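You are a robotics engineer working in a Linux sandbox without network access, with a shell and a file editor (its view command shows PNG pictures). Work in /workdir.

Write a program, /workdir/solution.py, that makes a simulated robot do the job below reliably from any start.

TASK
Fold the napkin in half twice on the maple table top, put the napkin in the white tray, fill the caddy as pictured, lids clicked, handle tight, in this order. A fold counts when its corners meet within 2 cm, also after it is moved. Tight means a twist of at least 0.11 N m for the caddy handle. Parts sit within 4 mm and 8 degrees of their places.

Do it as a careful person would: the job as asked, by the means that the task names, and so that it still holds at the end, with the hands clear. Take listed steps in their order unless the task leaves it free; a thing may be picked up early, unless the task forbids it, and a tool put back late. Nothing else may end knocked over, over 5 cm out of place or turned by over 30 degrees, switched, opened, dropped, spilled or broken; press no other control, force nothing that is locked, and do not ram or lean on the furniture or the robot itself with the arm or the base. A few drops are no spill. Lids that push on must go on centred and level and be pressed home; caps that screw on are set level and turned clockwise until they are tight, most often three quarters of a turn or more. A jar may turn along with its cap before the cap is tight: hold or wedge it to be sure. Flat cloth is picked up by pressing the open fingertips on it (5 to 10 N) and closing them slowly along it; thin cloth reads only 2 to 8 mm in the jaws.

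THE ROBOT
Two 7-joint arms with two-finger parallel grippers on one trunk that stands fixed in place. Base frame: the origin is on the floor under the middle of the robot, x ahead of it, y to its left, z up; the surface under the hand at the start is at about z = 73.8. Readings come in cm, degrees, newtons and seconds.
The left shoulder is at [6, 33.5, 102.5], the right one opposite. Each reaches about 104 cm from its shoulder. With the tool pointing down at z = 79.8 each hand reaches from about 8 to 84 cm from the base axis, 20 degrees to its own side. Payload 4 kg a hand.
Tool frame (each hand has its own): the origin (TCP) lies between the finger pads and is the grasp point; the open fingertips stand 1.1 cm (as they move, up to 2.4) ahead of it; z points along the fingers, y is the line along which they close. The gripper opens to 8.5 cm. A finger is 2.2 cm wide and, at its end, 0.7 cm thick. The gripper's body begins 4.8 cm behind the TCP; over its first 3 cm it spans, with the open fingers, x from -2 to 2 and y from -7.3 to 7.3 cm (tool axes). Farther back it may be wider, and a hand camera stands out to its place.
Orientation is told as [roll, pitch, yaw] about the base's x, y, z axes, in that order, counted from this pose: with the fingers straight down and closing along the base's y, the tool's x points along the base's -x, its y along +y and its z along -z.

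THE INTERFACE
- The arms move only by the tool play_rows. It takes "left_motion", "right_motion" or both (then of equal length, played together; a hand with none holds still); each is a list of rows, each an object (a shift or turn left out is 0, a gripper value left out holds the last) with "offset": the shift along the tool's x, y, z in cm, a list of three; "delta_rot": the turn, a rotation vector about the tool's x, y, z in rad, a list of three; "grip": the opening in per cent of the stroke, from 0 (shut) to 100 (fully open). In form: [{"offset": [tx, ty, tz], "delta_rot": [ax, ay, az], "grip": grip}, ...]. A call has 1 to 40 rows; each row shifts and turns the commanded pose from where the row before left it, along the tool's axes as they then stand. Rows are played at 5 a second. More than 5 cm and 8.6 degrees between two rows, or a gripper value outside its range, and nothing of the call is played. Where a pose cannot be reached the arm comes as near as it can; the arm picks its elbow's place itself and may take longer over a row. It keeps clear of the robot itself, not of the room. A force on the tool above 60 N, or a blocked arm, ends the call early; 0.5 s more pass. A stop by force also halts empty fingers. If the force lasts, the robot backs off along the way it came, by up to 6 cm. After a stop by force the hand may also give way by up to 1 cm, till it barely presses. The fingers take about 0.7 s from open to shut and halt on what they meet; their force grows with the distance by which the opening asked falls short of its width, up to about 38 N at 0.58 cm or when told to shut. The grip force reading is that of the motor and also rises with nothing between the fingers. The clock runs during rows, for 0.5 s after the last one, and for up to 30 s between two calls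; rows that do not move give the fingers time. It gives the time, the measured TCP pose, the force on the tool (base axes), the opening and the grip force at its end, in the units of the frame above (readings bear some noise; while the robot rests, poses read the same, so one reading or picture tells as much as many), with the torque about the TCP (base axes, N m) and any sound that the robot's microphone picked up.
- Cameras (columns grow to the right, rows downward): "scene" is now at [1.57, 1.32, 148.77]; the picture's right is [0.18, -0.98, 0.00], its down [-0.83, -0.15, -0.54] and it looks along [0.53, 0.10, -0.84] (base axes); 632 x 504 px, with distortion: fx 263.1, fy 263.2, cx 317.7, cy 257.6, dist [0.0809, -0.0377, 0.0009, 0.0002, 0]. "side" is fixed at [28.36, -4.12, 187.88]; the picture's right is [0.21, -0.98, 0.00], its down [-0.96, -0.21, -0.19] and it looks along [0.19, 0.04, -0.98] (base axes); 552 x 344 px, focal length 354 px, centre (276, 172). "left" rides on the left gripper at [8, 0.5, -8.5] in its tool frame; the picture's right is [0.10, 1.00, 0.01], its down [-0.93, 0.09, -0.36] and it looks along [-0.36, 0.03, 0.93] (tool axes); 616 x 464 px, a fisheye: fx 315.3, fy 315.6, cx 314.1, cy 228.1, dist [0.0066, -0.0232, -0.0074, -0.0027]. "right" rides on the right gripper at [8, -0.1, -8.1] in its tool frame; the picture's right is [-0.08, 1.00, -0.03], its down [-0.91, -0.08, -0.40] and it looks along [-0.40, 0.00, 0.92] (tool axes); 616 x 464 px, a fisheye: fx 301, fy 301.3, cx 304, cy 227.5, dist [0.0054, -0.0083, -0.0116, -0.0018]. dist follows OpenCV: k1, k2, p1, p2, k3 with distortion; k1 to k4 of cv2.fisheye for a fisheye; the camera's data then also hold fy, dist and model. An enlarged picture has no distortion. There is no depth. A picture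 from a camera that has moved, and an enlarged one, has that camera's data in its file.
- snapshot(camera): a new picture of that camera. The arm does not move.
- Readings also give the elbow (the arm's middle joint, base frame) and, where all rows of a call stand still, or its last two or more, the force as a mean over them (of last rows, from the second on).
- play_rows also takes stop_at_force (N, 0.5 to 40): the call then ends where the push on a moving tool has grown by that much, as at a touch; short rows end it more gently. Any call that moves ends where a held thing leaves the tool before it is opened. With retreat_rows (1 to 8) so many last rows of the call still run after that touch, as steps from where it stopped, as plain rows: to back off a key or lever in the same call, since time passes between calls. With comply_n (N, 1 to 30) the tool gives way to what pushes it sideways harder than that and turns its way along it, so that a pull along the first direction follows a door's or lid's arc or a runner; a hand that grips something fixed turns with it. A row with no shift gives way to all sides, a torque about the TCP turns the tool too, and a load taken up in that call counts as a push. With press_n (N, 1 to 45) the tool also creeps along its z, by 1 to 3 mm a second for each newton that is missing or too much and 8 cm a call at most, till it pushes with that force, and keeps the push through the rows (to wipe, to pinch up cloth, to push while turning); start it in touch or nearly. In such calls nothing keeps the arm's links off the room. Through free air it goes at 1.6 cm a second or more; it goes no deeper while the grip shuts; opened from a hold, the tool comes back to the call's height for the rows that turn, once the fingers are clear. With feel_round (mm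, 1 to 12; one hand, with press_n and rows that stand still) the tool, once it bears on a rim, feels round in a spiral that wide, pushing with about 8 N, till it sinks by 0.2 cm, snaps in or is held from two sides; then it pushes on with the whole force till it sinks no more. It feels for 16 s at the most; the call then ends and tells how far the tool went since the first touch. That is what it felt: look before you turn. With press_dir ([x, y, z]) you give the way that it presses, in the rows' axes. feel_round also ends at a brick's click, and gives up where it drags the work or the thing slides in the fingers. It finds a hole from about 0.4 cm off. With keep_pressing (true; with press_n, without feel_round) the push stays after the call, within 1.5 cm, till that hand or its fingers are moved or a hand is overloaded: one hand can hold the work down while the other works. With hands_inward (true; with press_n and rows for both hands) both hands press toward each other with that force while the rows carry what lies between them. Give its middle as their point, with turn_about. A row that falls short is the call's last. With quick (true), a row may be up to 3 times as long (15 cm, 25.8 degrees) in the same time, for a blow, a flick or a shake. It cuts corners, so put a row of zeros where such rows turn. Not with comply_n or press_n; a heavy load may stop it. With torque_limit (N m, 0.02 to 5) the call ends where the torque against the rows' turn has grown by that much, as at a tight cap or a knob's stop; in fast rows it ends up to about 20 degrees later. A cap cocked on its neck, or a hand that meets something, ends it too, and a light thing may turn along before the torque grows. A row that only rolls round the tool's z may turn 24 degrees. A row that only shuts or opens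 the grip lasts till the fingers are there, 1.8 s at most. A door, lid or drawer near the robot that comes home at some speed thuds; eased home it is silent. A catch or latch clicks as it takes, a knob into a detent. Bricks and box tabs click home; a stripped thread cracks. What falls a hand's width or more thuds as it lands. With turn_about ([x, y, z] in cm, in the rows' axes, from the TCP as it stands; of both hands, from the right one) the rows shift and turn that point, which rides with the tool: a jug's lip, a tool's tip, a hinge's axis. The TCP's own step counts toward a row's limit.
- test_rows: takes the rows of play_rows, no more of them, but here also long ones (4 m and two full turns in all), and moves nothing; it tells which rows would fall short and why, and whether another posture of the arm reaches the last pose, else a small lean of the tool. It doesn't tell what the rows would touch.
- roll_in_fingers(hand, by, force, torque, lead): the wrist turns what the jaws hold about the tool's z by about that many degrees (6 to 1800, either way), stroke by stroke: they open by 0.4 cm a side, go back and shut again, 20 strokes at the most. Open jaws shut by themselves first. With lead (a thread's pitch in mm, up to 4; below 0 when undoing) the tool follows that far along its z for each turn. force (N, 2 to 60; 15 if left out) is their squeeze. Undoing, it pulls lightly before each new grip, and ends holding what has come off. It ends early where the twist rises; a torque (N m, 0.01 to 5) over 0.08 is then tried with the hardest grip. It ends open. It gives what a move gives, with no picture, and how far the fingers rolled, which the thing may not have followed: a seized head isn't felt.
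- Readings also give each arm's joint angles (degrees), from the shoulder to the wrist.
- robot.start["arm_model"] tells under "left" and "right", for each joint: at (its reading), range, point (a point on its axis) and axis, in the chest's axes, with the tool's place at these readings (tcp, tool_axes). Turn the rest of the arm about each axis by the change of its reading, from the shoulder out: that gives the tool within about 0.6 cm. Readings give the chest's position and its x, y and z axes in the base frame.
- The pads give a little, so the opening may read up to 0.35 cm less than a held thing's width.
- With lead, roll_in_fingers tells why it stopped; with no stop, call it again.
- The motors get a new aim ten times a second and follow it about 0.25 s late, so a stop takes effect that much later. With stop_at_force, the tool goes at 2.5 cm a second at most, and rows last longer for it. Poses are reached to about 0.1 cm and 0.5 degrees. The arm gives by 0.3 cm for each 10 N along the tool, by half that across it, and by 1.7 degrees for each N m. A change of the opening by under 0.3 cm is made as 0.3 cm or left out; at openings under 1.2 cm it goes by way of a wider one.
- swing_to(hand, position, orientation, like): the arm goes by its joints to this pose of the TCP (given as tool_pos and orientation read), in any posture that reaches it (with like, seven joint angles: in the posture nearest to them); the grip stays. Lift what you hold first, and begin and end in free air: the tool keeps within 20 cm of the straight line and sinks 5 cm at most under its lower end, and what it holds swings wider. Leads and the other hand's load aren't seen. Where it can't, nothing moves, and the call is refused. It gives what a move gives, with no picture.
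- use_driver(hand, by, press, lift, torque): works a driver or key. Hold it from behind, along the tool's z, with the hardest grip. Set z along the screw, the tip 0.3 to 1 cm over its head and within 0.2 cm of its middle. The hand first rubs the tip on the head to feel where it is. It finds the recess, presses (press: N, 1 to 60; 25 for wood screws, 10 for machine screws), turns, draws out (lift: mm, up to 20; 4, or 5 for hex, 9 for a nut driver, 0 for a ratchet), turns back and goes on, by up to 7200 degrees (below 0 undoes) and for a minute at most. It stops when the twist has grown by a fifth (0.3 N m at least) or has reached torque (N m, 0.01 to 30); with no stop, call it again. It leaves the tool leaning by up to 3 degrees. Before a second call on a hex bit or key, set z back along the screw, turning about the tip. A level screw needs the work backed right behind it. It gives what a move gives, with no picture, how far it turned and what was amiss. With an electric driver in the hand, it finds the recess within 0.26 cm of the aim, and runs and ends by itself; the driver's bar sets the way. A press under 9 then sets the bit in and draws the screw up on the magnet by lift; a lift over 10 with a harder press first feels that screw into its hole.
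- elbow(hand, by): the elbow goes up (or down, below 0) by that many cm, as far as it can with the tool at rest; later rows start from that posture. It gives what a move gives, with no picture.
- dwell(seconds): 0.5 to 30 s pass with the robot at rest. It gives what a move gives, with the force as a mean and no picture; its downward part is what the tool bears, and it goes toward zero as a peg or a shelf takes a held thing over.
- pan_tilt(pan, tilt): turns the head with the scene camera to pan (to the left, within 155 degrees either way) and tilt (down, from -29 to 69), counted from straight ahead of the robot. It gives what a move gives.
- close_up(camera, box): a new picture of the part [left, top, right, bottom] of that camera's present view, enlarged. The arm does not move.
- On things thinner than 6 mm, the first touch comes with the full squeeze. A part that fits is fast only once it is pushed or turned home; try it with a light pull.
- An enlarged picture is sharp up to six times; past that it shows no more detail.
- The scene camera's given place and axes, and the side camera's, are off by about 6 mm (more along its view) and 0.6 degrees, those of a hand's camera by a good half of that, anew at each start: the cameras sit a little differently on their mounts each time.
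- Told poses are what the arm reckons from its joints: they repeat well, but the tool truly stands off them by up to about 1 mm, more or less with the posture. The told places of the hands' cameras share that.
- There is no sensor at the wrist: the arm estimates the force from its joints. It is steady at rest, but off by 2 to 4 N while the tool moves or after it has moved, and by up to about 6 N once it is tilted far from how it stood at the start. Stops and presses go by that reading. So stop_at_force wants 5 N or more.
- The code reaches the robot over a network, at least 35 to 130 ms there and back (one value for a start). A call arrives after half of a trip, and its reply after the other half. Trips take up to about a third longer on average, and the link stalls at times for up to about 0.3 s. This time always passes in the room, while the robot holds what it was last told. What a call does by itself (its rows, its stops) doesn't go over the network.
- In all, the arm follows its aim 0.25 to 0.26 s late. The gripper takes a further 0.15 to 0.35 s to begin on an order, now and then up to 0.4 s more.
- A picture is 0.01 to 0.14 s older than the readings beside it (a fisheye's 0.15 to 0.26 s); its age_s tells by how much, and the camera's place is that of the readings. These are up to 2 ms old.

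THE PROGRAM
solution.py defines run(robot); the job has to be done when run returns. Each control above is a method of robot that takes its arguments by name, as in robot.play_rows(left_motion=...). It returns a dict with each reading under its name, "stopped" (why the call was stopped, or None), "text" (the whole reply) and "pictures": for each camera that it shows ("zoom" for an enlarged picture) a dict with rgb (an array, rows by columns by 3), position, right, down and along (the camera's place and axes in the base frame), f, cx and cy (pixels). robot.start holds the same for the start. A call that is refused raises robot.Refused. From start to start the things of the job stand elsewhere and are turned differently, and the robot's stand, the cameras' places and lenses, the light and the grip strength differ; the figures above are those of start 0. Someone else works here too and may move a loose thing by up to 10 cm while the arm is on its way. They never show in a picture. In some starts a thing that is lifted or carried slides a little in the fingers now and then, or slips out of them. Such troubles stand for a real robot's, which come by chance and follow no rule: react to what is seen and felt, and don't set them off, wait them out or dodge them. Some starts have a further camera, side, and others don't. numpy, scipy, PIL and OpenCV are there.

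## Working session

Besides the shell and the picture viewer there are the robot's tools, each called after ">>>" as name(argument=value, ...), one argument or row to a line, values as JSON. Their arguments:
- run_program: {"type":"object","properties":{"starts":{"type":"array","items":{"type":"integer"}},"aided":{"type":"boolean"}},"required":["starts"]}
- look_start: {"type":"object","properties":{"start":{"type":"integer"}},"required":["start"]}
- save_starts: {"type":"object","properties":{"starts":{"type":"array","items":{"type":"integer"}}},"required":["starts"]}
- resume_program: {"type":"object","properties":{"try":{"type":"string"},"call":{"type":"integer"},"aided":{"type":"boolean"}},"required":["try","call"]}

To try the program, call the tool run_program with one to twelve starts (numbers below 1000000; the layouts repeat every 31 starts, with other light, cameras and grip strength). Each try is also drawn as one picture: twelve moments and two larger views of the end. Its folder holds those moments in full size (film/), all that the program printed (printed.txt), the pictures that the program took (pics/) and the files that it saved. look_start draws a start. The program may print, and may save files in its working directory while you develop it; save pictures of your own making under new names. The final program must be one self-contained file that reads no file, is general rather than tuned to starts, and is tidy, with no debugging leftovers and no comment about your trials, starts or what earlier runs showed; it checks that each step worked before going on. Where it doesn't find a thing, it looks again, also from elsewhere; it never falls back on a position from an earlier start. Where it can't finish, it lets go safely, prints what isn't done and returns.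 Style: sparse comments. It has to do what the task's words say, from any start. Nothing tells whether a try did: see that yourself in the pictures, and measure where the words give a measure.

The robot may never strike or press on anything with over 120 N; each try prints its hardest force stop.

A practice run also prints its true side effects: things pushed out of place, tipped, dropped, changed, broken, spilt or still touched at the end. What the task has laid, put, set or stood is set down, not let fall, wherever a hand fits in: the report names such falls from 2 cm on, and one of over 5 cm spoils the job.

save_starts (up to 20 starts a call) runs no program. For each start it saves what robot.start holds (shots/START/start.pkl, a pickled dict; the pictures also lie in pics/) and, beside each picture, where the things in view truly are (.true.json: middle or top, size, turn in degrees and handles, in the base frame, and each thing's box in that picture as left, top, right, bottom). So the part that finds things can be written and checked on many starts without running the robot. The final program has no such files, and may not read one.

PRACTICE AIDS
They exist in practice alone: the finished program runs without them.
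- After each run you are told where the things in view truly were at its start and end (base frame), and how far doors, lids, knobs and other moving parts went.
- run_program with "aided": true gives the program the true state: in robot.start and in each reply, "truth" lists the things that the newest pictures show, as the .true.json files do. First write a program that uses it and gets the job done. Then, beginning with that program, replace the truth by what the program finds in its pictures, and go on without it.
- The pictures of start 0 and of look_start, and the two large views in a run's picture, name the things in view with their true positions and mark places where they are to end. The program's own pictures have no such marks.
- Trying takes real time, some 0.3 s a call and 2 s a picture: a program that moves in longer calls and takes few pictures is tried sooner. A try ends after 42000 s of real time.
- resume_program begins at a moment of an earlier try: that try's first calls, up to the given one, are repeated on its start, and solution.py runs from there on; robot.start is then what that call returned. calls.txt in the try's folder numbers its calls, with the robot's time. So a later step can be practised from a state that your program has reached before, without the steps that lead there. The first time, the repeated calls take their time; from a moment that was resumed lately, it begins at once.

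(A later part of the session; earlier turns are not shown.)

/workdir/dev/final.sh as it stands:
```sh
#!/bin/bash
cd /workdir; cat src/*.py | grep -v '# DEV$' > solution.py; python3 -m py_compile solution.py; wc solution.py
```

```bash
cd /workdir && sed -n 1,470p src/i_napkin.py
```

```text
FREE_LENGTH, WHOLE_HEM = 26.6, 30.6
BACK_ARCH = [(19.6, 8.5), (14.6, 10.7), (11.6, 10.7), (8.6, 9.3), (5.1, 6.5), (0.6, 2.8), (0.6, 0.6)]
SCOOP_GAP, STRIP_WIDTH, TRAIL_TURN = 6., 15.7, 85.
RUB = [(0, 0, 1.2), (0.4, 0, 1.8), (-0.4, -0.1, 2.3), (0.4, -0.2, 2.7), (-0.3, -0.1, 2.9), (0, 0.1, 2.9)]
ARCH = [(0.02, 4), (0.08, 7.3), (0.17, 10), (0.29, 11.8), (0.42, 12.5), (0.55, 12), (0.68, 9), (0.8, 5.8), (0.91, 3), (1, 1.4)]

Pinch = collections.namedtuple('Pinch', 'xy closing gap force anchored')
Hold = collections.namedtuple('Hold', 'worth pinch inward side', defaults=[0])
Takeup = collections.namedtuple('Takeup', 'cost pinches stances')
Track = collections.namedtuple('Track', 'cost poses lag')
Station = collections.namedtuple('Station', 'xy height yaw span pitch tilt')


class Missed(Trouble):
    """A pinch came up empty."""


class Slipped(Trouble):
    """A hand lost the cloth."""


def crowding(arms, options, gaps, apart=15):
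    """A cost for each pairing of the two arms' stances, for hands or forearms that come too near each other."""
    hands, forearms = [], []
    for arm, stances, gap in zip(arms, options, gaps):
        hands.append(np.array([pos + hand_balls(gap)[:, :3] @ R.T for _, pos, R in stances]))
        forearms.append(np.array([np.linspace(arm.shoulder, pos - WRIST * R[:, 2], 16) for _, pos, R in stances]))
    hands, forearms = (np.linalg.norm(a[:, None, :, None] - b[None, :, None], axis=-1) for a, b in (hands, forearms))
    radii = hand_balls(0)[:, 3]
    return 30 * np.maximum(0, 3 - (hands - radii - radii[:, None]).min((2, 3))) + 12 * np.maximum(0, apart - forearms.min((2, 3)))


def holds_cloth(arm):
    return 0.08 <= arm.gap < 2.5


def closing_rows(arm, pinch):
    """Rows that close the fingers slowly; an anchored pinch leaves the finger on its closing side in place."""
    count = max(1, int(arm.gap / 0.5))
    step = arm.axes.T @ at(way(pinch.closing), 0) * pinch.anchored * arm.gap / 2 / count
    gaps = np.linspace(min(arm.gap, STROKE), 0, count + 1)[1:]
    rows = [{'grip': 100 * gap / STROKE, 'offset': (step * bool(i) + [0.01 * (-1) ** i, 0, 0]).tolist()}
            for i, gap in enumerate([*gaps, 0.])]
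    return [{}, *rows, {'grip': 0}]


def extend(tracks, goals, speed):
    """Add equally many poses to each arm's track, up to its goal."""
    count = max(len(arm.path(*goal, tracks[arm][-1], speed)) for arm, goal in goals.items())
    for arm, goal in goals.items():
        tracks[arm] += arm.path(*goal, tracks[arm][-1], rows=count)


class Draper:
    """Pinches the cloth with one hand or both, carries it and lays it down.

    A station gives the point between the hands, the way they face, their distance, their forward lean
    and how much higher the left one is.
    """

    def __init__(self, site):
        self.site, self.bot = site, site.bot
        self.held, self.grips, self.steady, self.blocked_at = {}, {}, [], []
        self.station = None

    def pinch_stances(self, arm, pinch, spins, goal):
        site = self.site
        yaws, leans = tilted([pinch.closing + 90, pinch.closing - 90], range(-50, 51, 5))
        points = at(pinch.xy, site.table.z) + np.outer(1.1 * np.abs(tool(yaws, leans)[:, 2, 0]), UP)
        stances = []
        for cost, pos, R in site.stances(arm, points, tip_reach(pinch.gap), yaws, leans, pinch.gap, ['napkin']):
            roll = np.abs(arm.roll_of(pos, R) + spins - wrap(arm.bearing(goal) - arm.bearing(pos, R))).max()
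            stances.append(Stance(cost + 3 * max(0, roll - 135) + 2 * max(0, norm(goal - arm.shoulder[:2]) - 55), pos, R))
        return stances

    def plan(self, pinches, goal, spin=0.):
        """The best stances for these hands' pinches. Two hands are to end side by side at the goal, one turned by spin."""
        arms, turns = self.bot.arms, np.array([-45, TRAIL_TURN])
        if all(arm in pinches or arm in self.held for arm in arms):
            left, right = (pinches[arm].xy if arm in pinches else arm.tip[:2] for arm in arms)
            spin, turns = wrap(self.site.table.yaw + 90 - heading(left - right)), np.zeros(1)
        options = [self.pinch_stances(arm, pinches[arm], spin - arm.side * turns, goal) if arm in pinches
                   else [Stance(0, arm.pos, arm.axes)] for arm in arms]
        costs = np.add.outer(*([stance.cost for stance in stances] for stances in options))
        costs += crowding(arms, options, [pinches.get(arm, arm).gap for arm in arms])
        best = np.unravel_index(costs.argmin(), costs.shape)
        return Takeup(costs.min() + 2 * max(0, abs(spin) - 95) * (len(pinches) + len(self.held) - 1), pinches,
                      {arm: stances[i] for arm, stances, i in zip(arms, options, best) if arm in pinches})

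    def pleat(self, plan):
        """Press the fingertips on the cloth and close them slowly."""
        site = self.site
        for arm, (_, pos, R) in plan.stances.items():
            aside = 3 * arm.side * site.table.leftward * (len(plan.stances) - 1)
            site.travel(arm, arm.within_reach(pos + at(aside, 9), R), R, plan.pinches[arm].gap)
        for height in (6, 0.5):
            self.bot.move_both({arm: (pos + height * UP, R) for arm, (_, pos, R) in plan.stances.items()}, speed=1.5)
        force = max(pinch.force for pinch in plan.pinches.values())
        for _ in range(5):
            if not self.bot.play({arm: closing_rows(arm, pinch) for arm, pinch in plan.pinches.items()}, press_n=force):
                break

    def pinch(self, plan, facing=None):
        self.pleat(plan)
        self.hold(plan, facing)

    def hold(self, plan, facing=None):
        log('pinched', round(plan.cost), [(arm.name, self.site.table.local(p.xy).round(1).tolist(), arm.gap) for arm, p in plan.pinches.items()])  # DEV
        if not all(holds_cloth(arm) for arm in plan.stances):
            self.let_go(plan.stances)
            raise Missed('the fingers did not catch the napkin')
        self.steady = list(self.held)
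        self.take_station([*self.held, *plan.stances], facing)
        is_hem = np.hypot(self.station.span, self.station.tilt) < NAPKIN + 2
        self.held = {arm: turn(UP, 45 * arm.side * is_hem) @ self.grips[arm] for arm in self.steady}
        for arm in plan.stances:
            self.held[arm] = turn(UP, -self.station.yaw) @ arm.axes
            self.grips[arm] = turn(UP, -(self.station.yaw + 45 * arm.side if facing is None else facing)) @ arm.axes

    def take_station(self, arms, facing):
        tips = np.array([arm.tip for arm in self.bot.arms if arm in arms]) - self.site.table.z * UP
        middle, across = tips.mean(0), tips[0] - tips[-1]
        yaw = heading(across) - 90 if len(tips) == 2 else facing
        self.station = Station(middle[:2], middle[2], yaw, norm(across[:2]), 0., across[2])

    def check_hold(self):
        empty = [arm for arm in self.held if not holds_cloth(arm)]
        if empty:
            log('slipped', [arm.name for arm in empty])  # DEV
            self.let_go(empty)
            raise Slipped('the napkin slipped out of the fingers')

    def pose(self, arm, station):
        site = self.site
        xy = station.xy + arm.side * station.span / 2 * way(station.yaw + 90)
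        posts = site.posts(['napkin'])
        below = posts[np.linalg.norm(posts[:, :2] - xy, axis=1) < posts[:, 2] + 1.8, 3]
        height = max([station.height + arm.side * station.tilt / 2, *below + 1.2])
        yaw = site.table.yaw if arm in self.steady else station.yaw
        pitches, banks = (np.ravel(v) for v in np.meshgrid(range(-60, 62, 2), range(-40, 41, 5) if len(self.held) == 1 else 0))
        swings = Rotation.from_euler('xyz', np.c_[banks, -pitches, np.full(len(banks), yaw)], degrees=True).as_matrix()
        stances = site.stances(arm, at(xy, site.level(height)), tip_reach(0), *yaw_and_lean(swings @ self.held[arm]), 0, ['napkin'])
        return stances[np.argmin([s.cost for s in stances] + 1.5 * np.abs(pitches - station.pitch) + 2.5 * np.abs(banks))][1:]

    def carry(self, *changes, speed=2.5):
        """Pass through stations, each given by what differs from the one before."""
        poses = {arm: [(arm.pos, arm.axes)] for arm in self.held}
        for change in changes:
            start, end = self.station, self.station._replace(**change)
            end = end._replace(yaw=start.yaw + wrap(end.yaw - start.yaw))
            legs = int(abs(end.yaw - start.yaw) / 15) + 1
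            for share in np.arange(1, legs + 1) / legs:
                self.station = Station(*(a + share * (b - a) for a, b in zip(start, end)))
                extend(poses, {arm: self.pose(arm, self.station) for arm in self.held}, speed)
        self.follow(poses)

    def follow(self, tracks):
        """Cloth that settles in the fingers can stop a move; it then goes on from where it is."""
        for _ in range(4):
            stopped = self.bot.play({arm: arm.rows(track[1:]) for arm, track in tracks.items()})
            self.check_hold()
            if not stopped or 'blocked' in stopped:
                break
            done = np.argmin(sum(np.array([norm(pos - arm.pos) for pos, _ in track]) for arm, track in tracks.items()))
            rest, tracks = tracks, {arm: [(arm.pos, arm.axes)] for arm in tracks}
            extend(tracks, {arm: track[done] for arm, track in rest.items()}, 2)
            tracks = {arm: track + rest[arm][done + 1:] for arm, track in tracks.items()}
        log('carried', [(arm.name, round(norm(arm.pos - t[-1][0]), 1), round(angle_between(arm.axes, t[-1][1]))) for arm, t in tracks.items()]) if any(norm(arm.pos - t[-1][0]) > 1.5 for arm, t in tracks.items()) else 0  # DEV
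        if any(norm(arm.pos - track[-1][0]) > 5 for arm, track in tracks.items()):
            self.take_station(self.held, self.station.yaw)
            raise Trouble('the arms cannot carry the napkin that way')

    def stretch(self, most):
        """Draw the left hand away until the resting right hand feels the cloth pull."""
        left, right = self.bot.arms
        apart, rest = unit(left.tip - right.tip), right.force
        for _ in range(10):
            pull, left_over = (right.force - rest) @ apart, most - norm(left.tip - right.tip)
            if pull > 0.6 or left_over < 0.2:
                break
            if left_over > 3:
                left.shift(apart * left_over, speed=0.3, stop_at_force=5)
            else:
                left.shift(apart * 0.3)
        log('stretched %.1f -> %.1f pull %.1f' % (self.station.span, norm(left.tip - right.tip), pull), _)  # DEV
        if pull > 2:
            left.shift(apart * (1 - pull) / 12)
        self.station = self.station._replace(xy=(left.tip + right.tip)[:2] / 2, span=norm((left.tip - right.tip)[:2]))

    def shake(self):
        """Swing the hanging cloth from side to side, which throws open its turned edges."""
        swings = 8 * np.sin(np.arange(1, 17) * np.pi / 2)
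        path = np.outer([*swings, 0, 0, 0], at(self.site.table.leftward, 0))
        self.bot.play({arm: arm.rows([(arm.pos + step, arm.axes) for step in path]) for arm in self.held}, quick=True)
        self.check_hold()

    def hang(self, side, length, depth=-5):
        """Lift the cloth and let it hang down before the table's front edge.

        A single hand turns the face that it has pinched toward the robot, so that this face comes to lie uppermost again.
        """
        table, start = self.site.table, self.station
        yaw = table.yaw - TRAIL_TURN * sum(arm.side for arm in self.held)
        low = max(start.height, 4 + abs(start.tilt) / 2)
        swung = bool(self.steady) * 0.6 * wrap(table.yaw - start.yaw)
        self.carry(dict(height=low, span=max(0, start.span - 0.3)), speed=1)
        apart = np.hypot(start.span, start.tilt)
        span = min(NAPKIN, max(self.station.span, min(24, apart - 1), apart - 4))
        near = table.spot(10, side)
        self.carry(dict(height=max(low, length / 2), yaw=start.yaw + swung, xy=0.6 * start.xy + 0.4 * near, tilt=0.7 * start.tilt, pitch=0),
                   dict(height=length, yaw=yaw, xy=near, tilt=0, span=span),
                   dict(height=length + 1, xy=table.spot(depth, side)))

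    def drag_in(self, side, depth, height=4.5):
        """Draw the hanging cloth over the table's edge, which keeps its end from folding under."""
        table = self.site.table
        self.carry(dict(xy=table.spot(-5, side), height=height + 0.5))
        self.carry(dict(xy=table.spot(0, side), height=height, pitch=-10),
                   dict(xy=table.spot(6, side), height=height + 1, pitch=-25),
                   dict(xy=table.spot(depth, side), height=height, pitch=-30), speed=1.5)

    def drop_hem(self):
        """Open the outer fingers only, so that the hem falls over the table's edge and cannot tuck under."""
        bot, inward, gaps = self.bot, at(self.site.table.inward, 0), np.linspace(1, 4, 4)
        self.held = {}
        bot.play({arm: arm.rows([(arm.pos - inward * gap / 2, arm.axes) for gap in gaps], gaps) for arm in bot.arms})
        bot.move_both({arm: (arm.within_reach(arm.pos + 8 * UP, arm.axes), None) for arm in bot.arms}, speed=2)

    def let_go(self, arms, ahead=0.):
        arms = list(arms)
        self.held = {arm: axes for arm, axes in self.held.items() if arm not in arms}
        self.bot.play({arm: [{'grip': min(100, 35 + 12 * arm.gap)}, {}] for arm in arms})
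        for step, speed in ((at(ahead * way(self.station.yaw if ahead else 0), 2), 1), (8 * UP, 2.5)):
            self.bot.move_both({arm: (arm.within_reach(arm.pos + step, arm.axes), None) for arm in arms}, speed=speed)
        self.site.park(*arms)
        if self.held:
            self.take_station(self.held, self.station.yaw)
        self.steady = []

    def lay_down(self):
        with contextlib.suppress(Trouble):
            self.carry(dict(height=1.5), speed=1.5)
        if self.held:
            self.let_go(self.held, ahead=2.5)

    def slide(self, middle, spread, stops):
        """Press the open fingertips on the folded cloth and slide it through these places and turns."""
        site, options = self.site, []
        yaws, leans = tilted([spread + 90, spread - 90], range(-30, 31, 5))
        for arm in self.bot.arms:
            legs = [site.stances(arm, at(xy, site.level(0.9)), tip_reach(SCOOP_GAP), yaws + spin,
                                 leans @ turn(UP, -spin)[:2, :2], SCOOP_GAP, ['napkin']) for xy, spin in [(middle, 0), *stops]]
            for stances in zip(*legs):
                rolls = [arm.roll_of(pos, R) for _, pos, R in stances]
                options.append((sum(stance.cost for stance in stances) + 300 * (np.abs(np.diff(rolls)).max() > 180), arm, stances))
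        cost, arm, ((_, pos, R), *stances) = min(options, key=lambda option: option[0])
        log('slide', arm.name, round(cost))  # DEV
        site.park(arm.other)
        site.travel(arm, arm.within_reach(pos + 5 * UP, R), R, SCOOP_GAP)
        arm.move(pos, R, speed=1)
        tracks = {arm: [(pos, R)]}
        for stance in stances:
            extend(tracks, {arm: stance[1:]}, 0.8)
        arm.play([{}] * 7 + arm.rows(tracks[arm]) + [{}] * 2, press_n=8)
        arm.move(arm.within_reach(arm.pos + 6 * UP, arm.axes), speed=1.5)


class Overhang:
    """Corners of the folded napkin that hang over the table's edge, where a hand can take them all by their faces.

    Places on the cloth are told from these corners: along the hem that runs by the table's edge, and across it.
    """

    def __init__(self, draper, arm, corner, facing):
        self.draper, self.site, self.bot = draper, draper.site, draper.bot
        self.arm, self.corner, self.yaw = arm, corner, facing - 90 * arm.side
        self.frame = np.array([way(self.yaw), way(facing)])

    def stance(self):
        """The pose that has the lower finger beneath the corners."""
        arm, table = self.arm, self.site.table
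        start = self.corner + self.BITE * self.frame[0]
        spot = start - self.frame[1] * (table.local(start)[0] + 1.8) / (self.frame[1] @ table.inward)
        splay, lean, roll = np.array(list(itertools.product(range(5, 31, 5), range(50, 76, 5), range(-20, 31, 10)))).T
        headings = table.yaw + arm.side * (splay - 90)
        yaws, leans = headings - arm.side * (90 + roll), (way(headings) * lean).T
        points = at(spot, table.z - 3.1) + arm.side * SCOOP_GAP / 2 * tool(yaws, leans)[..., 1]
        stances = self.site.stances(arm, points, tip_reach(SCOOP_GAP), yaws, leans, SCOOP_GAP, ['napkin'], way(headings).T * 58)
        starts = np.array([self.run_up(pos, R) for _, pos, R in stances])
        room = self.site.clearance(starts, tool(yaws, leans), SCOOP_GAP, ['napkin'])
        crouch = np.array([[CROUCH - arm.stretch(p + 4 * UP, R) for p in (pos, start)] for (_, pos, R), start in zip(stances, starts)])
        costs = [stance.cost for stance in stances] + np.maximum(0, crouch) @ (80, 30)
        costs += 0.3 * (splay + np.abs(roll)) + 80 * np.maximum(0, 0.5 - room) + 20 * np.maximum(0, STAND_FRONT + 7 - starts[:, 0])
        return stances[costs.argmin()]._replace(cost=costs.min())

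    @staticmethod
    def run_up(pos, R):
        return pos - at(6 * unit(R[:2, 2]), 0)

    def footprint(self):
        return self.corner + list(itertools.product(np.linspace(0, self.LENGTH, 17), range(0, 17, 2))) @ self.frame

    def cost(self):
        cramp = max(0, 2.5 - self.site.room_at(self.footprint(), ['napkin']).min())
        return self.stance().cost + 25 * cramp + 15 * sum(max(0, 5 - norm(self.corner - xy)) for xy in self.draper.blocked_at)

    def claims(self):
        """The room that the hand and the cloth need here, as balls."""
        (_, pos, R), hand = self.stance(), hand_balls(SCOOP_GAP)
        return np.vstack([np.c_[origin + hand[:, :3] @ R.T, hand[:, 3] + 1] for origin in (pos, self.run_up(pos, R))]
                         + [(*xy, self.site.table.z, 2.) for xy in self.footprint()])

    def reach_beneath(self, pos, R):
        arm, site, before = self.arm, self.site, self.run_up(pos, R)
        poses = site.route(arm, before + 4.5 * UP, R, SCOOP_GAP)
        arm.play(arm.rows(poses[:len(poses) // 2 + 1], SCOOP_GAP))
        arm.raise_elbow()
        site.travel(arm, before + 4.5 * UP, R, SCOOP_GAP)
        arm.move(before, R, speed=2, settle=2)
        if all(arm.move(pos, R, speed=1, stop_at_force=force) for force in (10, 15, 20)) or norm(arm.pos - pos) > 0.8:
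            arm.move(before, R, speed=1)
            arm.move(before + 4.5 * UP, R)
            raise Trouble('the hand met something on its way beneath the corners')

    def take(self):
        """Lift the corners on the lower finger, rubbing along the hem so that they flatten on it, and close."""
        arm, site = self.arm, self.site
        _, pos, R = self.stance()
        try:
            self.reach_beneath(pos, R)
        except Trouble:
            self.draper.blocked_at.append(self.corner)
            raise
        track = {arm: [(pos, R)]}
        for ahead, inward, up in RUB:
            extend(track, {arm: (pos + at(ahead * self.frame[0] + inward * site.table.inward, up), R)}, 0.6)
        arm.play(arm.rows(track[arm]))
        corners(site, 'beneath')  # DEV
        gaps = np.linspace(SCOOP_GAP, 0, 9)
        poses = [(arm.pos - R @ [0, arm.side * (SCOOP_GAP - gap) / 2, tip_reach(gap) - tip_reach(SCOOP_GAP)], R) for gap in gaps]
        arm.play(arm.rows(poses, [*gaps[1:], 0]) + [{'grip': 0}])
        corners(site, 'taken %.1f,%.1f,%.1f:' % (*site.table.local(arm.tip), arm.tip[2] - site.table.z)); keep(self.bot.zoom('scene', arm.tip, 9))  # DEV
        if not self.THICKNESS < arm.gap < 2.5:
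            self.release([arm])
            raise Missed('the fingers did not catch all of the overhanging corners')
        arm.shift(1.2 * UP, speed=0.6)

    def release(self, arms):
        """Draw the fingers off the cloth's end, which then falls forward."""
        self.draper.held = {}
        self.bot.play({arm: [{'grip': min(100, 15 + 12 * arm.gap)}] for arm in arms})
        tracks = {arm: arm.path(arm.within_reach(arm.pos - 4 * arm.axes[:, 2], arm.axes), rows=6) for arm in arms}
        self.bot.play({arm: arm.rows(track, np.linspace(2, 4.5, 6)) for arm, track in tracks.items()})
        self.bot.move_both({arm: (arm.within_reach(arm.pos + 6 * UP, arm.axes), None) for arm in arms})


class Turner(Overhang):
    """Turns the overhanging end of the once folded napkin over onto the other end."""

    LENGTH, THICKNESS, SKEW, OVERHANG, BITE = NAPKIN, 0.175, 9., 2.9, 2.3

    def side_hems(self):
        """Where the side hems pass while the first fold is made."""
        return self.corner + list(itertools.product((0, NAPKIN), range(0, 31, 2))) @ np.array([self.frame[0], self.site.table.inward])

    def cost(self):
        ends = {self.arm: (NAPKIN - 3, 1), self.arm.other: (NAPKIN - 4, STRIP_WIDTH)}
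        far = sum(max(0, norm(self.corner + end @ self.frame - arm.shoulder[:2]) - 66) for arm, end in ends.items())
        tight = max(0, 2 - self.site.room_at(self.side_hems(), ['napkin', 'tray', 'caddy']).min())
        pinch, goal = self.crease_hold()
        hold = min(stance.cost for stance in self.draper.pinch_stances(self.arm.other, pinch, np.zeros(1), goal))
        return super().cost() + hold + 2 * far + 40 * tight

    def claims(self):
        return np.vstack([super().claims()] + [(*xy, self.site.table.z, 2.) for xy in self.side_hems()])

    def crease_hold(self):
        pinch = Pinch(self.corner + (1.75, STRIP_WIDTH - 0.8) @ self.frame, self.yaw, 4.7, 10, True)
        return pinch, pinch.xy + 26 * self.frame[0]

    def carry(self, goals):
        """Move both hands' fingertips over an arch to their goals, leaning back more and more."""
        site, arms = self.site, self.bot.arms
        tracks = {arm: [(arm.pos, arm.axes)] for arm in arms}
        tweaks = np.array(list(itertools.product(range(-15, 16, 5), repeat=2)))
        for share, height in ARCH:
            options, costs = [], []
            for arm in arms:
                yaw, lean = yaw_and_lean(arm.axes)
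                tip = at(arm.tip[:2] + share * (goals[arm] - arm.tip[:2]), site.level(height))
                yaws = np.full(len(tweaks), yaw + min(1, 2 * share) * wrap(self.yaw + 90 - yaw, 180))
                lean = lean + share * ((-25, 15 * (arm is self.arm)) @ self.frame - lean)
                leans = yaw_and_lean(tracks[arm][-1][1])[1] + tweaks
                options.append(site.stances(arm, tip, tip_reach(0), yaws, leans, 3 * share, ['napkin'], lean))
                costs.append([stance.cost for stance in options[-1]])
            costs = np.add.outer(*costs) + crowding(arms, options, (0, 0), 0)
            best = np.unravel_index(costs.argmin(), costs.shape)
            extend(tracks, {arm: stances[i][1:] for arm, stances, i in zip(arms, options, best)}, 1.8)
        log('arc', round(costs.min()), [(self.frame @ yaw_and_lean(t[-1][1])[1]).round().tolist() for t in tracks.values()])  # DEV
        self.draper.follow(tracks)

    def drawn(self, target):
        """Where the far corner has got to while this end was taken up."""
        before = (self.site.cloth.spots @ self.frame[0]).max()
        self.site.look_at_cloth(self.corner + (NAPKIN / 2, 8) @ self.frame)
        pull = before - (self.site.cloth.spots @ self.frame[0]).max()
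        log('pull %.1f' % pull); snapshot(self.site)  # DEV
        return target - self.frame[0] * (pull if -1 < pull < 2.5 else 0.8)

    def turn_over(self, target):
        arm, other = self.arm, self.arm.other
        self.take()
        bites = {arm: (-2.6, (arm.tip[:2] - self.corner) @ self.frame[1] - 0.1), other: (-2.6, STRIP_WIDTH - 0.8)}
        arm.shift(at(1.1 * self.frame[1], 0))
        try:
            pinch, goal = self.crease_hold()
            self.draper.pleat(self.draper.plan({other: pinch}, goal))
            target = self.drawn(target)
            self.draper.held = dict.fromkeys(self.bot.arms, TOOL_DOWN)
            self.draper.check_hold()
            self.carry({hand: target + bite @ self.frame for hand, bite in bites.items()})
            corners(self.site, 'over')  # DEV
        finally:
            self.release([hand for hand in self.bot.arms if hand.gap < 2.5])


class Tower(Overhang):
    """Tows the twice folded napkin by its four corners over the rim into the tray.

    It follows like a trailer whose axle lies a little behind its middle.
    """

    LENGTH, THICKNESS, SKEW, OVERHANG, BITE = NAPKIN / 2, 0.255, 25., 3.7, 2.8
    MIDDLE, AXLE = 11.3, 16.

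    def bends(self, first, last, way_in):
        """The corners' places and headings along two arcs of these radii and the line that joins them, or None."""
        facing = self.yaw - 135
        hubs = self.corner - spun((self.AXLE, first), facing), self.site.tray.xy - spun((self.AXLE - self.MIDDLE, last), way_in)
        slant = (last - first) / norm(hubs[1] - hubs[0])
        if abs(slant) > 1:
            return None
        straight = facing - (facing - heading(hubs[1] - hubs[0]) - np.degrees(np.arcsin(slant))) % 360
        yaws = np.linspace(facing, straight, 9), np.linspace(straight, straight - (straight - way_in) % np.copysign(360, last), 9)
        arcs = [hub + spun((self.AXLE, radius), arc).T for hub, radius, arc in zip(hubs, (first, last), yaws)]
        spots = np.vstack(arcs)
        walked = np.r_[0, np.cumsum(np.linalg.norm(np.diff(spots, axis=0), axis=1))]
        steps = np.linspace(0, walked[-1], int(walked[-1] / 2))
        return np.array([np.interp(steps, walked, values) for values in (*spots.T, np.hstack(yaws))]).T

    def outlines(self, poses):
        """Points round the napkin at each pose; the first four lie on its leading edges."""
        offsets = self.MIDDLE * np.array([(-1, 1), (-1, -1), (-0.6, 0.6), (-0.6, -0.6), (-1.5, 0.5), (-1.5, -0.5), (-2, 0), (0, 0)])
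        return np.stack([poses[:, :2] + spun(offset, poses[:, 2]).T for offset in offsets], 1)

    def snags(self, poses):
        """A cost for edges that would tuck under: they may meet nothing but the tray, and that only after the corners."""
        site, outlines = self.site, self.outlines(poses)
        outside = np.cumsum(site.in_tray(poses[:, :2], -0.5)) == 0
        room = min(site.room_at(outlines, ['napkin', 'tray']).min(), site.room_at(outlines[outside, :4], ['napkin']).min(initial=9))
        overhang = -site.table.local(outlines)[..., 0].min()
        return 40 * max(0, 1.5 - room) + 4 * max(0, 4 - room) + 8 * max(0, overhang - 4)

    def landing(self, grip, pose):
        """The cost of holding the corners at a pose, and how far the hand then best lags behind their turn."""
        (yaw, lean), options = yaw_and_lean(grip), []
        tip = at(pose[:2] - 3 * way(pose[2]), self.site.level(1.8))
        for lag in range(0, 91, 30):
```

```bash
cd /workdir && sed -n 471,945p src/i_napkin.py
```

```text
            spin = pose[2] - self.yaw + 135 + lag
            leans = np.outer(np.arange(-35, 46, 10), way(heading(lean) + spin))
            stance = self.site.stance(self.arm, tip, tip_reach(0), np.full(len(leans), yaw + spin), leans, 3., ['napkin'], leans[-1])
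            options.append((stance.cost + 0.5 * lag, lag))
        return min(options)

    def track(self):
        tracks, grip = [], self.stance().axes
        for way_in in self.site.tray.yaw + np.arange(45, 360, 90):
            strain, lag = self.landing(grip, at(self.site.tray.xy + self.MIDDLE * way(way_in), way_in))
            for first, last in itertools.product((1, 4, 8), (-22, -14, 14, 22)):
                poses = self.bends(first, last, way_in)
                if poses is not None:
                    effort = 1.5 * len(poses) + 0.2 * np.abs(np.diff(poses[:, 2])).sum() + 10 / first + 200 / abs(last)
                    tracks.append(Track(strain + effort + self.snags(poses), poses, lag))
        return min(tracks, key=lambda track: track.cost)

    def cost(self):
        return super().cost() + self.track.cost

    def claims(self):
        return np.vstack([super().claims()] + [(*xy, self.site.table.z, 2.) for xy in np.vstack(self.outlines(self.track.poses))])

    def tow(self):
        arm, draper, (_, poses, lag) = self.arm, self.draper, self.track
        self.take()
        yaw, lean = yaw_and_lean(arm.axes)
        draper.take_station([arm], heading(-lean))
        draper.station = draper.station._replace(pitch=-norm(lean))
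        draper.held, draper.steady = {arm: tool(yaw - draper.station.yaw)}, []
        spins = poses[:, 2] - poses[0, 2]
        spots = poses[:, :2] + spun(arm.tip[:2] - self.corner, spins).T
        raised = np.minimum(1, np.cumsum(self.site.in_tray(spots, 7.)) / 2)
        yaws = draper.station.yaw + spins + lag * np.cumsum(raised) / raised.sum()
        log('track', round(_), lag, self.site.table.local(spots[[0, len(spots) // 2, -1]]).round().tolist(), spins[[len(spots) // 2, -1]].round())  # DEV
        try:
            self.pursue(spots, yaws, 15 * raised - 60, np.r_[raised[:-2], 0.6, 0.2])
        finally:
            self.release([arm])

    def pursue(self, spots, yaws, pitches, raised):
        """Pass along the track and watch the tray. If it moves, follow it, and higher, in case the cloth has caught its rim."""
        site, tray, done, rise = self.site, self.site.tray, 0, 2.7
        for _ in range(16):
            stations = [dict(xy=xy, yaw=yaw, pitch=pitch, height=1.3 + rise * up)
                        for xy, yaw, pitch, up in zip(spots, yaws, pitches, raised)]
            self.draper.carry(*stations[done:done + 3], speed=1.2)
            done += 3
            site.look_at_tray()
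            if norm(site.tray.xy - tray.xy) > 1.5:
                log('tray moved', site.tray.xy - tray.xy, done, len(spots))  # DEV
                spots, tray, rise = spots + site.tray.xy - tray.xy, site.tray, min(rise + 2, 7)
                done = min(np.linalg.norm(spots - self.arm.tip[:2], axis=1).argmin() + 2, len(spots) - 1)
            if done >= len(spots):
                break


class Folder:
    """Spreads the napkin, folds it twice and lays it in the tray."""

    def __init__(self, picker):
        self.picker, self.site, self.draper = picker, picker.site, Draper(picker.site)
        self.hidden = self.site.cloth.spots[::40]
        self.misses, self.merits, self.hems_taken = [], dict.fromkeys(self.site.bot.arms, 0), 0
        self.folds, self.place, self.corners_toward = 0, None, 0.
        self.claims = self.claim_room()

    def lane(self):
        """How far from the table's end the spread napkin best fits between the caddy and the tray."""
        site, table = self.site, self.site.table
        posts = site.posts(['napkin', *site.parts])
        depth, side = table.local(posts).T
        middles = np.arange(table.local(site.caddy.xy)[1], table.local(site.tray.xy)[1], 0.5)
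        overlap = np.maximum(0, NAPKIN / 2 + 2.5 + posts[:, 2] - np.abs(side - middles[:, None]))
        weights = np.interp(depth, [14, 19, 32, 38], [7, 1, 0.6, 0])
        return middles[np.argmin((overlap * weights).max(1) - 0.001 * middles)]

    def intrusion(self, name, spots, claims):
        """How far a part at each of these spots reaches into the lane or into claimed room."""
        kind, (depth, side) = KINDS[name[0]], self.site.table.local(spots).T
        aside = np.linalg.norm(np.array(spots)[:, None, :2] - claims[:, :2], axis=2) - kind.radius
        apart = np.hypot(np.maximum(0, aside), np.maximum(0, claims[:, 2] - self.site.level(kind.height)))
        return np.maximum((claims[:, 3] - apart).max(1), np.minimum(side - self.lane() + NAPKIN / 2 + 4, 40 - depth))

    def strays(self, claims):
        """The parts that lie in the way."""
        return [name for name, part in self.site.parts.items() if self.intrusion(name, part_posts(name, part), claims).max() > 0]

    def claim_room(self):
        """The room for taking up overhanging corners, where that is easy and few parts have to make way."""
        cleared = copy.copy(self.site)
        cleared.parts = {}
        return np.vstack([self.place_for(kind, Draper(cleared), lambda place: 12 * len(self.strays(place.claims()))).claims()
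                          for kind in (Turner, Tower)])

    def put_aside(self, name):
        def wanted(spots):
            margin = 2.5 if name[0] == 'shaker' else 1
            return -20 * np.maximum(0, self.intrusion(name, spots, self.claims) + margin) - 0.05 * self.site.table.local(spots)[:, 1]

        self.picker.move(name, *self.picker.free_spot(name, wanted))

    def effort(self, name):
        """How hard a part is to grip; a low one with cloth close round it may be half covered."""
        part, cloth = self.site.parts[name], self.site.cloth
        around = np.sum(np.linalg.norm(cloth.spots - part.xy, axis=1) < 3.5) * cloth.cell ** 2
        return min(grip.cost for grip in self.picker.grips(name, part)) + 15 * around * (name[0] != 'shaker')

    def clear_lane(self):
        """Move the parts aside that can be gripped; true when none is left in the way or hidden."""
        if self.picker.name:
            self.picker.recover()
        for _ in range(12):
            costs = {name: self.effort(name) for name in self.strays(self.claims)}
            log('strays', {title(n): round(c) for n, c in costs.items()}) if costs else 0  # DEV
            if not costs or min(costs.values()) > 70:
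                break
            try:
                self.picker.persist(self.put_aside, min(costs, key=costs.get), tries=2)
            except Trouble:
                self.picker.recover()
                return False
        log('parts', len(self.site.parts), len(self.hidden)) if len(self.site.parts) < 9 else 0  # DEV
        return not self.strays(self.claims) and (len(self.site.parts) == 2 * len(WELLS) + 1 or len(self.hidden) < 8)

    def is_free(self, spots):
        site = self.site
        by_rim = site.in_tray(spots, 0.) & ~site.in_tray(spots, -5.)
        return (site.room_at(spots, ['napkin']) > 0.8) & ~by_rim & (site.table.local(spots)[:, 0] > 2.4)

    def tips(self):
        """Pinches across the cloth's outermost points, the thinnest being worth the most."""
        cloth, tips = self.site.cloth, []
        spots = cloth.footprint()[::5]
        free = spots[self.is_free(spots)]
        for end in free[np.unique(np.argmax(free @ way(np.arange(0, 360, 15)), axis=0))] if len(free) else []:
            xy = free[np.linalg.norm(free - end, axis=1) < 5.5].mean(0)
            area = 5 * cloth.cell ** 2 * np.sum(np.linalg.norm(spots - end, axis=1) < 6)
            if all(norm(xy - other.pinch.xy) > 1 for other in tips):
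                tips.append(Hold(35 - area, Pinch(xy, heading(end - xy) + 90, 5.4, 14, False), heading(xy - end)))
        return tips

    def hem_holds(self):
        border = self.site.cloth.border
        plainness = ndimage.minimum_filter1d(border.plainness, 3, mode='wrap')
        return [Hold(30 * plain - 5, Pinch(xy + 0.85 * way(yaw + 90), yaw, 5.6, 14, False), yaw + 90)
                for xy, yaw, plain in zip(border.xy, border.yaw, plainness) if plain > 0.55]

    def corner_hold(self, corner, edge):
        """A pinch on one of a corner's hems, far enough from the corner to leave that uncreased."""
        border, toward = self.site.cloth.border, corner.yaw + 90 * edge
        xy = corner.xy + 3.6 * way(toward) + 0.85 * way(corner.yaw + 90 * (1 - edge))
        plainness = border.plainness[np.linalg.norm(border.xy - xy - 0.5 * way(toward), axis=1).argmin()]
        return Hold(20 + 60 * plainness, Pinch(xy, toward, 4.7, 14, True), corner.yaw + 45, 2 * edge - 1)

    def ply_holds(self):
        """Light pinches well inside the cloth, which take its upper ply alone and so undo a fold."""
        spots = self.site.cloth.inner_spots()
        return [Hold(150 if self.folds else -100, Pinch(spots[np.argmax(spots @ way(yaw))], yaw + 45, 4.5, 7, False), yaw + 180)
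                for yaw in self.site.table.yaw + np.array([135, -135])]

    def holds(self, arm):
        """Where a hand pinches next: best at a corner next to the one that is held, else at the cloth's trailing end.

        The cloth only hangs flat if each hand has the hem that is to be its side hem.
        """
        site, holds = self.site, self.tips() + self.hem_holds() + self.ply_holds()
        holder = arm.other if arm.other in self.draper.held else None
        for corner, edge in itertools.product(site.cloth.corners, (0, 1)):
            hold = self.corner_hold(corner, edge)
            gain = 20 if hold.side == arm.side else -40
            if holder and hold.side == arm.side:
                gain += np.interp(norm(holder.tip - at(corner.xy, site.table.z)), [16, 24, 30], [0, 40, 70])
            holds.append(hold._replace(worth=hold.worth + gain))
        spots = np.array([hold.pinch.xy for hold in holds])
        flaws = sum(60 * (np.linalg.norm(spots - miss, axis=1) < 2.5) for miss in self.misses) + 400 * ~self.is_free(spots)
        if holder:
            apart = np.linalg.norm(spots - holder.tip[:2], axis=1)
            too_near = (apart < 15) | ((holder.tip[:2] - spots) @ site.table.inward < 0)
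            flaws = flaws + 2.5 * site.table.local(spots)[:, 0] + np.abs(apart - 27) + 500 * too_near
        return sorted((hold._replace(worth=hold.worth - flaw) for hold, flaw in zip(holds, flaws)), key=lambda hold: -hold.worth)

    def plan(self, left, right):
        return self.draper.plan(dict(zip(self.site.bot.arms, (left, right))), self.site.table.spot(8, self.lane()))

    def take_corner(self):
        """Pinch the napkin with a free hand; false if it offers no hold."""
        site, draper, goal = self.site, self.draper, self.site.table.spot(8, self.lane())
        holder, self.misses = next(iter(draper.held), None), []
        for harder in (0, 3, 3, 4):
            options = []
            for arm, hold in [(arm, hold) for arm in site.bot.arms if arm is not holder for hold in self.holds(arm)]:
                if all(-hold.worth < option[0] for option in options):
                    spin = wrap(site.table.yaw + 180 - hold.inward) + 90 * arm.side
                    plan = draper.plan({arm: hold.pinch._replace(force=hold.pinch.force + harder)}, goal, spin)
                    options.append((plan.cost - hold.worth, arm, plan, hold))
            cost, arm, plan, hold = min(options, key=lambda option: option[0], default=[np.inf] * 4)
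            if cost > 250:
                break
            log('take', round(cost), plan.pinches[arm][2:], 'proper' * (hold.side == arm.side))  # DEV
            if holder and not self.misses:
                draper.carry(dict(xy=draper.station.xy + 2.5 * unit(plan.pinches[arm].xy - draper.station.xy)))
            try:
                draper.pinch(plan, hold.inward + 90 * arm.side)
                self.merits[arm] = 50 * (hold.side == arm.side)
                return True
            except Missed:
                self.misses.append(plan.pinches[arm].xy)
                self.glance() if holder else self.look()
        return False

    def take_hem(self):
        """Pinch two neighbouring corners at once, where they lie free."""
        if self.site.cloth.near_corners():
            first, second = self.site.cloth.near_corners()
            pinches = [self.corner_hold(corner, edge).pinch._replace(force=15 + 2 * self.hems_taken)
                       for corner, edge in ((first, 1), (second, 0))]
            plan = min(self.plan(*pinches), self.plan(*pinches[::-1]), key=lambda plan: plan.cost)
            if plan.cost < 120 and self.is_free(np.array([pinch.xy for pinch in pinches])).all():
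                with contextlib.suppress(Missed):
                    self.draper.pinch(plan)
        return bool(self.draper.held)

    def draw_in(self, side, depth, height):
        """Pull the napkin along the lane until all of it, or a corner for the free hand, is on the table."""
        table, held = self.site.table, self.draper.held
        for _ in range(7):
            self.glance()
            tail = table.local(self.site.cloth.spots)[:, 0].min()
            if tail > 0.8 or len(held) == 1 and self.holds(next(iter(held)).other)[0].worth > 80:
                break
            depth += (2 if len(held) == 2 else 3.5) - tail
            depth, height = min(depth, 31), height + max(0, depth - 31) / 0.7
            self.draper.carry(dict(xy=table.spot(depth, side), height=height), speed=1.5)

    def trail(self, first, last):
        """Let the napkin hang from one hand and draw it over the table's edge along the lane."""
        table, lane = self.site.table, self.lane()
        channel = table.spot(0, lane + first)[0] - STAND_FRONT
        self.draper.hang(lane + first, 44, -np.clip(channel - 2, 4, 8))
        self.draper.carry(dict(height=34), dict(xy=table.spot(4, lane + first), height=24),
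                          dict(xy=table.spot(14, lane + (first + last) / 2), height=14),
                          dict(xy=table.spot(30, lane + last), height=9, pitch=-10))
        self.draw_in(lane + last, 30, 9)

    def drape(self, widest, depth):
        """Let the napkin hang taut between both hands and lay it out along the lane, unless it is bunched up."""
        draper, lane = self.draper, self.lane()
        draper.hang(lane - 14 + np.clip(draper.station.span, 20, 28) / 2, 33, 8)
        draper.stretch(widest)
        if draper.station.span < 21:
            draper.let_go([min(draper.held, key=self.merits.get)])
            return
        if draper.station.span < WHOLE_HEM:
            draper.carry(dict(xy=self.site.table.spot(3, lane), height=41, span=draper.station.span - 0.3))
            draper.shake()
        excess = max(0, draper.station.span - NAPKIN)
        depth, height = depth - 0.3 * excess, 4.5 + 0.8 * excess
        draper.carry(dict(xy=self.site.table.spot(-5, lane)))
        draper.drag_in(lane, depth, height)
        self.draw_in(lane, depth, height)

    def shift_aside(self):
        """Lay the napkin out lengthwise, off the parts that it hides or crowds."""
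        site, table, lane = self.site, self.site.table, self.lane()
        avoid = np.vstack([self.hidden] + [site.parts[name].xy for name in self.strays(self.claims)] * 100)

        def covers(sides):
            start, end = table.spot(4, lane + sides[0]), table.spot(33, lane + sides[1])
            return np.sum(np.abs((avoid - start) @ perp(unit(end - start))) < 9)

        if self.take_corner():
            self.trail(*min(itertools.product((0, -9, 9), (11, 0, -10)), key=covers))
            self.draper.lay_down()

    def open_hem(self):
        """The near corners of the draped napkin; none if an edge is turned over, which shortens the hem."""
        cloth = self.site.cloth
        pair = cloth.near_corners() if len(self.draper.held) == 2 and cloth.area > 0.6 * NAPKIN ** 2 else ()
        return pair if pair and norm(pair[0].xy - pair[1].xy) > WHOLE_HEM else ()

    def free_one_hand(self):
        """Keep the better hold, or the one that leaves the other hand a good one."""
        draper = self.draper
        weaker = min(draper.held, key=lambda arm: self.holds(arm.other)[0].worth + self.merits[arm])
        if draper.station.span > NAPKIN:
            draper.carry(dict(span=NAPKIN + 2, height=draper.station.height - 0.4 * (draper.station.span - NAPKIN)))
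        draper.let_go([weaker])

    def hand_over(self):
        """Pass the napkin from hand to hand while it lies doubled; once it lies singly, that would only twist it."""
        draper = self.draper
        for _ in range(6):
            if len(draper.held) == 2:
                self.free_one_hand()
            if not self.take_corner():
                break
            self.folds = 0
            if len(draper.held) == 2:
                with contextlib.suppress(Slipped):
                    self.drape(41, 25)
            if len(draper.held) == 1:
                self.trail(*next(iter(draper.held)).side * np.array([-4, 7]))
            if not draper.held or self.site.cloth.area > 0.56 * NAPKIN ** 2 and 0 < draper.station.span < 34:
                break
            self.merits = {arm: merit - 8 for arm, merit in self.merits.items()}

    def free_length(self):
        """How much cloth lies between the hands and the near hem; None unless both hold it squarely by their corners."""
        table, station = self.site.table, self.draper.station
        lengths = np.array([(station.xy - corner.xy) @ table.inward for corner in self.open_hem()])
        log('lengths', lengths, 'span %.1f' % station.span, 'side', np.array([(c.xy - station.xy) @ table.leftward for c in self.open_hem()]))  # DEV
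        return lengths.mean() if station.span > WHOLE_HEM and np.abs(lengths - FREE_LENGTH).max() < 0.9 else None

    def place_for(self, kind, draper, surcharge=lambda place: 0):
        """Where along the table's edge a hand best takes overhanging corners; only the left one can tow to the tray."""
        table, lane, bot = self.site.table, self.lane(), self.site.bot
        choices = itertools.product(bot.arms, range(6, 29, 2)) if kind is Turner else itertools.product([bot.left], range(-16, 29, 2))
        places = [kind(draper, arm, table.spot(-kind.OVERHANG, lane + arm.side * side), table.yaw + arm.side * kind.SKEW)
                  for arm, side in choices]
        costs = [place.cost() + surcharge(place) + 0.3 * abs(table.local(place.corner)[1] - lane) for place in places]
        log('place', kind.__name__, places[np.argmin(costs)].arm.name, round(table.local(places[np.argmin(costs)].corner)[1]), round(min(costs)))  # DEV
        return places[np.argmin(costs)]

    def packet(self):
        """The folded napkin, if its corners meet. Plies that do not meet make it too large or break its checks."""
        packet = self.site.cloth.packet(self.site.table.yaw)
        excess = np.array([packet.length - NAPKIN / max(1, self.folds), packet.depth - NAPKIN / 2])
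        if self.folds == 2 and self.site.in_tray(self.site.cloth.spots.mean(0), -4.):
            is_neat = np.abs(excess).max() < 3 and packet.area > 0.2 * NAPKIN ** 2
        else:
            droop = 1.5 * (self.site.table.local(packet.hem)[:, 0].max() < -1)
            is_neat = (np.all(excess > (-1.2, -1.2 - droop)) and excess.max() < 1.7 and excess.sum() < 2
                       and packet.flatness > 0.4 and packet.area > 0.92 * packet.length * packet.depth)
        return packet if self.folds and is_neat else None

    def fold_once(self, length):
        """Draw half of the napkin in and carry its hem back, so that both hems hang over the table's edge alike."""
        draper, table = self.draper, self.site.table
        self.place = self.place_for(Turner, draper)
        side = table.local(self.place.corner + NAPKIN / 2 * self.place.frame[0])[1]
        draper.hang(side, 33)
        draper.drag_in(side, length - 3)
        self.glance()
        corners(self.site, 'half')  # DEV
        depths, sides = table.local(self.site.cloth.spots).T
        sides = np.clip(sides[np.abs(depths - 3) < 2] - side, -17, 17)
        side += np.clip((sides.min(initial=0) + sides.max(initial=0)) / 2, -1, 1)
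        draper.carry(*(dict(xy=table.spot(inward, side), height=height, pitch=-10) for inward, height in BACK_ARCH), speed=1.5)
        corners(self.site, 'down')  # DEV
        draper.drop_hem()
        self.folds = 1
        corners(self.site, 'opened')  # DEV
        self.slide_strip(np.array([table.spot(-4.6, side + end * NAPKIN / 2) for end in (1, -1)]))

    def slide_strip(self, hem):
        """Bring the once folded napkin to where one end overhangs, pressing nearer to the end that has farther to go."""
        table, side = self.site.table, self.place.arm.side
        corner, far = hem[::side]
        yaw = heading(hem[0] - hem[1]) - 90
        spin = wrap(table.yaw + side * Turner.SKEW - yaw)
        amiss = np.array([0, NAPKIN * way(Turner.SKEW)[1]]) - Turner.OVERHANG - table.local(hem[::side])[:, 0]
        offset = (far - corner) * (1 + abs(amiss[1]) / np.abs(amiss).sum()) / 3 + 9 * way(yaw)
        along = (self.place.corner - corner) @ table.leftward
        goal = corner + spun((amiss[0] + 0.15 * np.sign(amiss[0]), along * (abs(along) > 1.5)), table.yaw) + spun(offset, spin)
        self.draper.slide(corner + offset, yaw + 90, [(goal, spin)])

    def fold_again(self, strip):
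        """A deep strip has one short ply, which must overhang too; a shallow one has a hem that hangs out of sight."""
        self.place = self.place or self.place_for(Turner, self.draper)
        table, arm = self.site.table, self.place.arm
        hem = strip.hem + np.interp(strip.depth - NAPKIN / 2, [-3, 0, 0.5, 1.1], [-3, 0, 0, 0.5]) * way(strip.yaw)
        askew = wrap(strip.yaw - table.yaw) - arm.side * Turner.SKEW
        inward, along = table.local(hem[::arm.side][0]) - table.local(self.place.corner)
        if -0.45 < inward < 0.35 and abs(along) < 2.5 and abs(askew) < 3:
            self.place, (corner, target) = None, strip.hem[::arm.side]
            Turner(self.draper, arm, corner, strip.yaw).turn_over(target)
            self.folds, self.corners_toward = 2, strip.yaw - 135 * arm.side
        else:
            self.slide_strip(hem)

    def into_tray(self, square):
        """Slide the napkin's corners over the table's edge, turned so that they lie on the left, and tow it from there."""
        site, table = self.site, self.site.table
        middle = square.hem.mean(0) + 8.2 * way(square.yaw)
        toward = self.corners_toward + wrap(square.yaw + 45 - self.corners_toward, 90)
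        spin = wrap(table.yaw + Tower.SKEW + 135 - toward)
        place = self.place_for(Tower, self.draper)
        here = Tower(self.draper, place.arm, square.hem[0], square.yaw)
        if site.in_tray(middle, -4.):
            self.draper.slide(middle, square.yaw, [(site.tray.xy, wrap(site.tray.yaw - square.yaw, 90))])
        elif site.in_tray(middle, 4.):
            self.folds = 0
        elif abs(spin) < 10 and abs((here.corner - place.corner) @ table.inward) < 0.5 and here.cost() < place.cost() + 25:
            here.tow()
        else:
            halfway = [(table.spot(10, self.lane()), spin / 2)] * int(abs(spin) > 45)
            goal = place.corner + (square.length / 2, 8.2) @ place.frame
            self.draper.slide(middle, square.yaw, [*halfway, (goal, spin)])
            self.corners_toward = toward + spin

    def look(self):
        site = self.site
        if self.folds:
            site.park()
            site.look_at_tray()
            site.look_at_cloth(site.table.spot(12, self.lane()), 32)
            site.look_at_cloth(site.cloth.spots.mean(0), 17)
        else:
            site.survey()
        self.hidden = self.hidden[site.cloth.read(site.cloth.mask, self.hidden) > 0.5]
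        snapshot(self.site); p = self.site.cloth.packet(self.site.table.yaw)  # DEV
        log('packet', self.site.table.local(p.hem).round(1).tolist(), np.round(p[2:], 2)) if self.folds else 0  # DEV
        corner_zoom(site) if self.folds == 2 else 0  # DEV

    def glance(self):
        self.site.look_at_cloth(self.site.table.spot(17, self.lane()))
        snapshot(self.site)  # DEV

    def start_over(self):
        if not self.clear_lane():
            self.shift_aside()
        elif not self.folds and self.hems_taken < 3 and self.take_hem():
            self.hems_taken += 1
            self.drape(NAPKIN, 29.8)
            if not self.open_hem():
                self.hems_taken += 1
            elif length := self.free_length():
                self.fold_once(length)
        else:
            self.hems_taken = 0
            self.hand_over()
        self.put_down()

    def is_hanging(self):
        station = self.draper.station
        return bool(self.draper.held) and (station.height > 20 or self.site.table.local(station.xy)[0] < 15)

    def put_down(self):
        """Lay down what is still held; where it hangs, draw it onto the table first."""
        draper = self.draper
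        with contextlib.suppress(Trouble):
            if self.is_hanging() and len(draper.held) == 2:
                draper.let_go([min(draper.held, key=lambda arm: arm.tip[2])])
            if self.is_hanging():
                self.trail(0, 0)
        with contextlib.suppress(Trouble):
            if self.is_hanging():
                draper.carry(dict(xy=self.site.table.spot(25, self.lane()), height=8))
        if draper.held:
            draper.lay_down()

    def is_done(self):
        return bool(self.folds == 2 and self.packet()) and self.site.in_tray(self.site.cloth.spots, 0.).mean() > 0.97

    def fold_away(self):
        """Take the napkin on step by step, each time from how it is seen to lie."""
        stages = []
        for _ in range(60):
            stages.append(self.folds)
            packet = self.packet() if stages[-10:] != [self.folds] * 10 else None
            try:
                if packet:
                    (self.fold_again if self.folds == 1 else self.into_tray)(packet)
                else:
                    self.start_over()
            except Trouble as trouble:
                print(f'{trouble}; looking again')
                self.put_down()
            self.look()
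            if self.is_done():
                return
            if SPY.over(): break  # DEV
        raise Trouble('the napkin does not lie folded in the tray')
```

```bash
cd /workdir && cp -r src src_v14 && echo '[]' > dev/queue.json && dev/final.sh && grep -n 'log(\|SPY\|snapshot(self\|keep(' solution.py | head
```

```text
  2750  16253 141374 solution.py
390:    logs = np.log(np.asarray(rgb, np.float32) + 8)
514:        logs = np.log(soft + 25)
```

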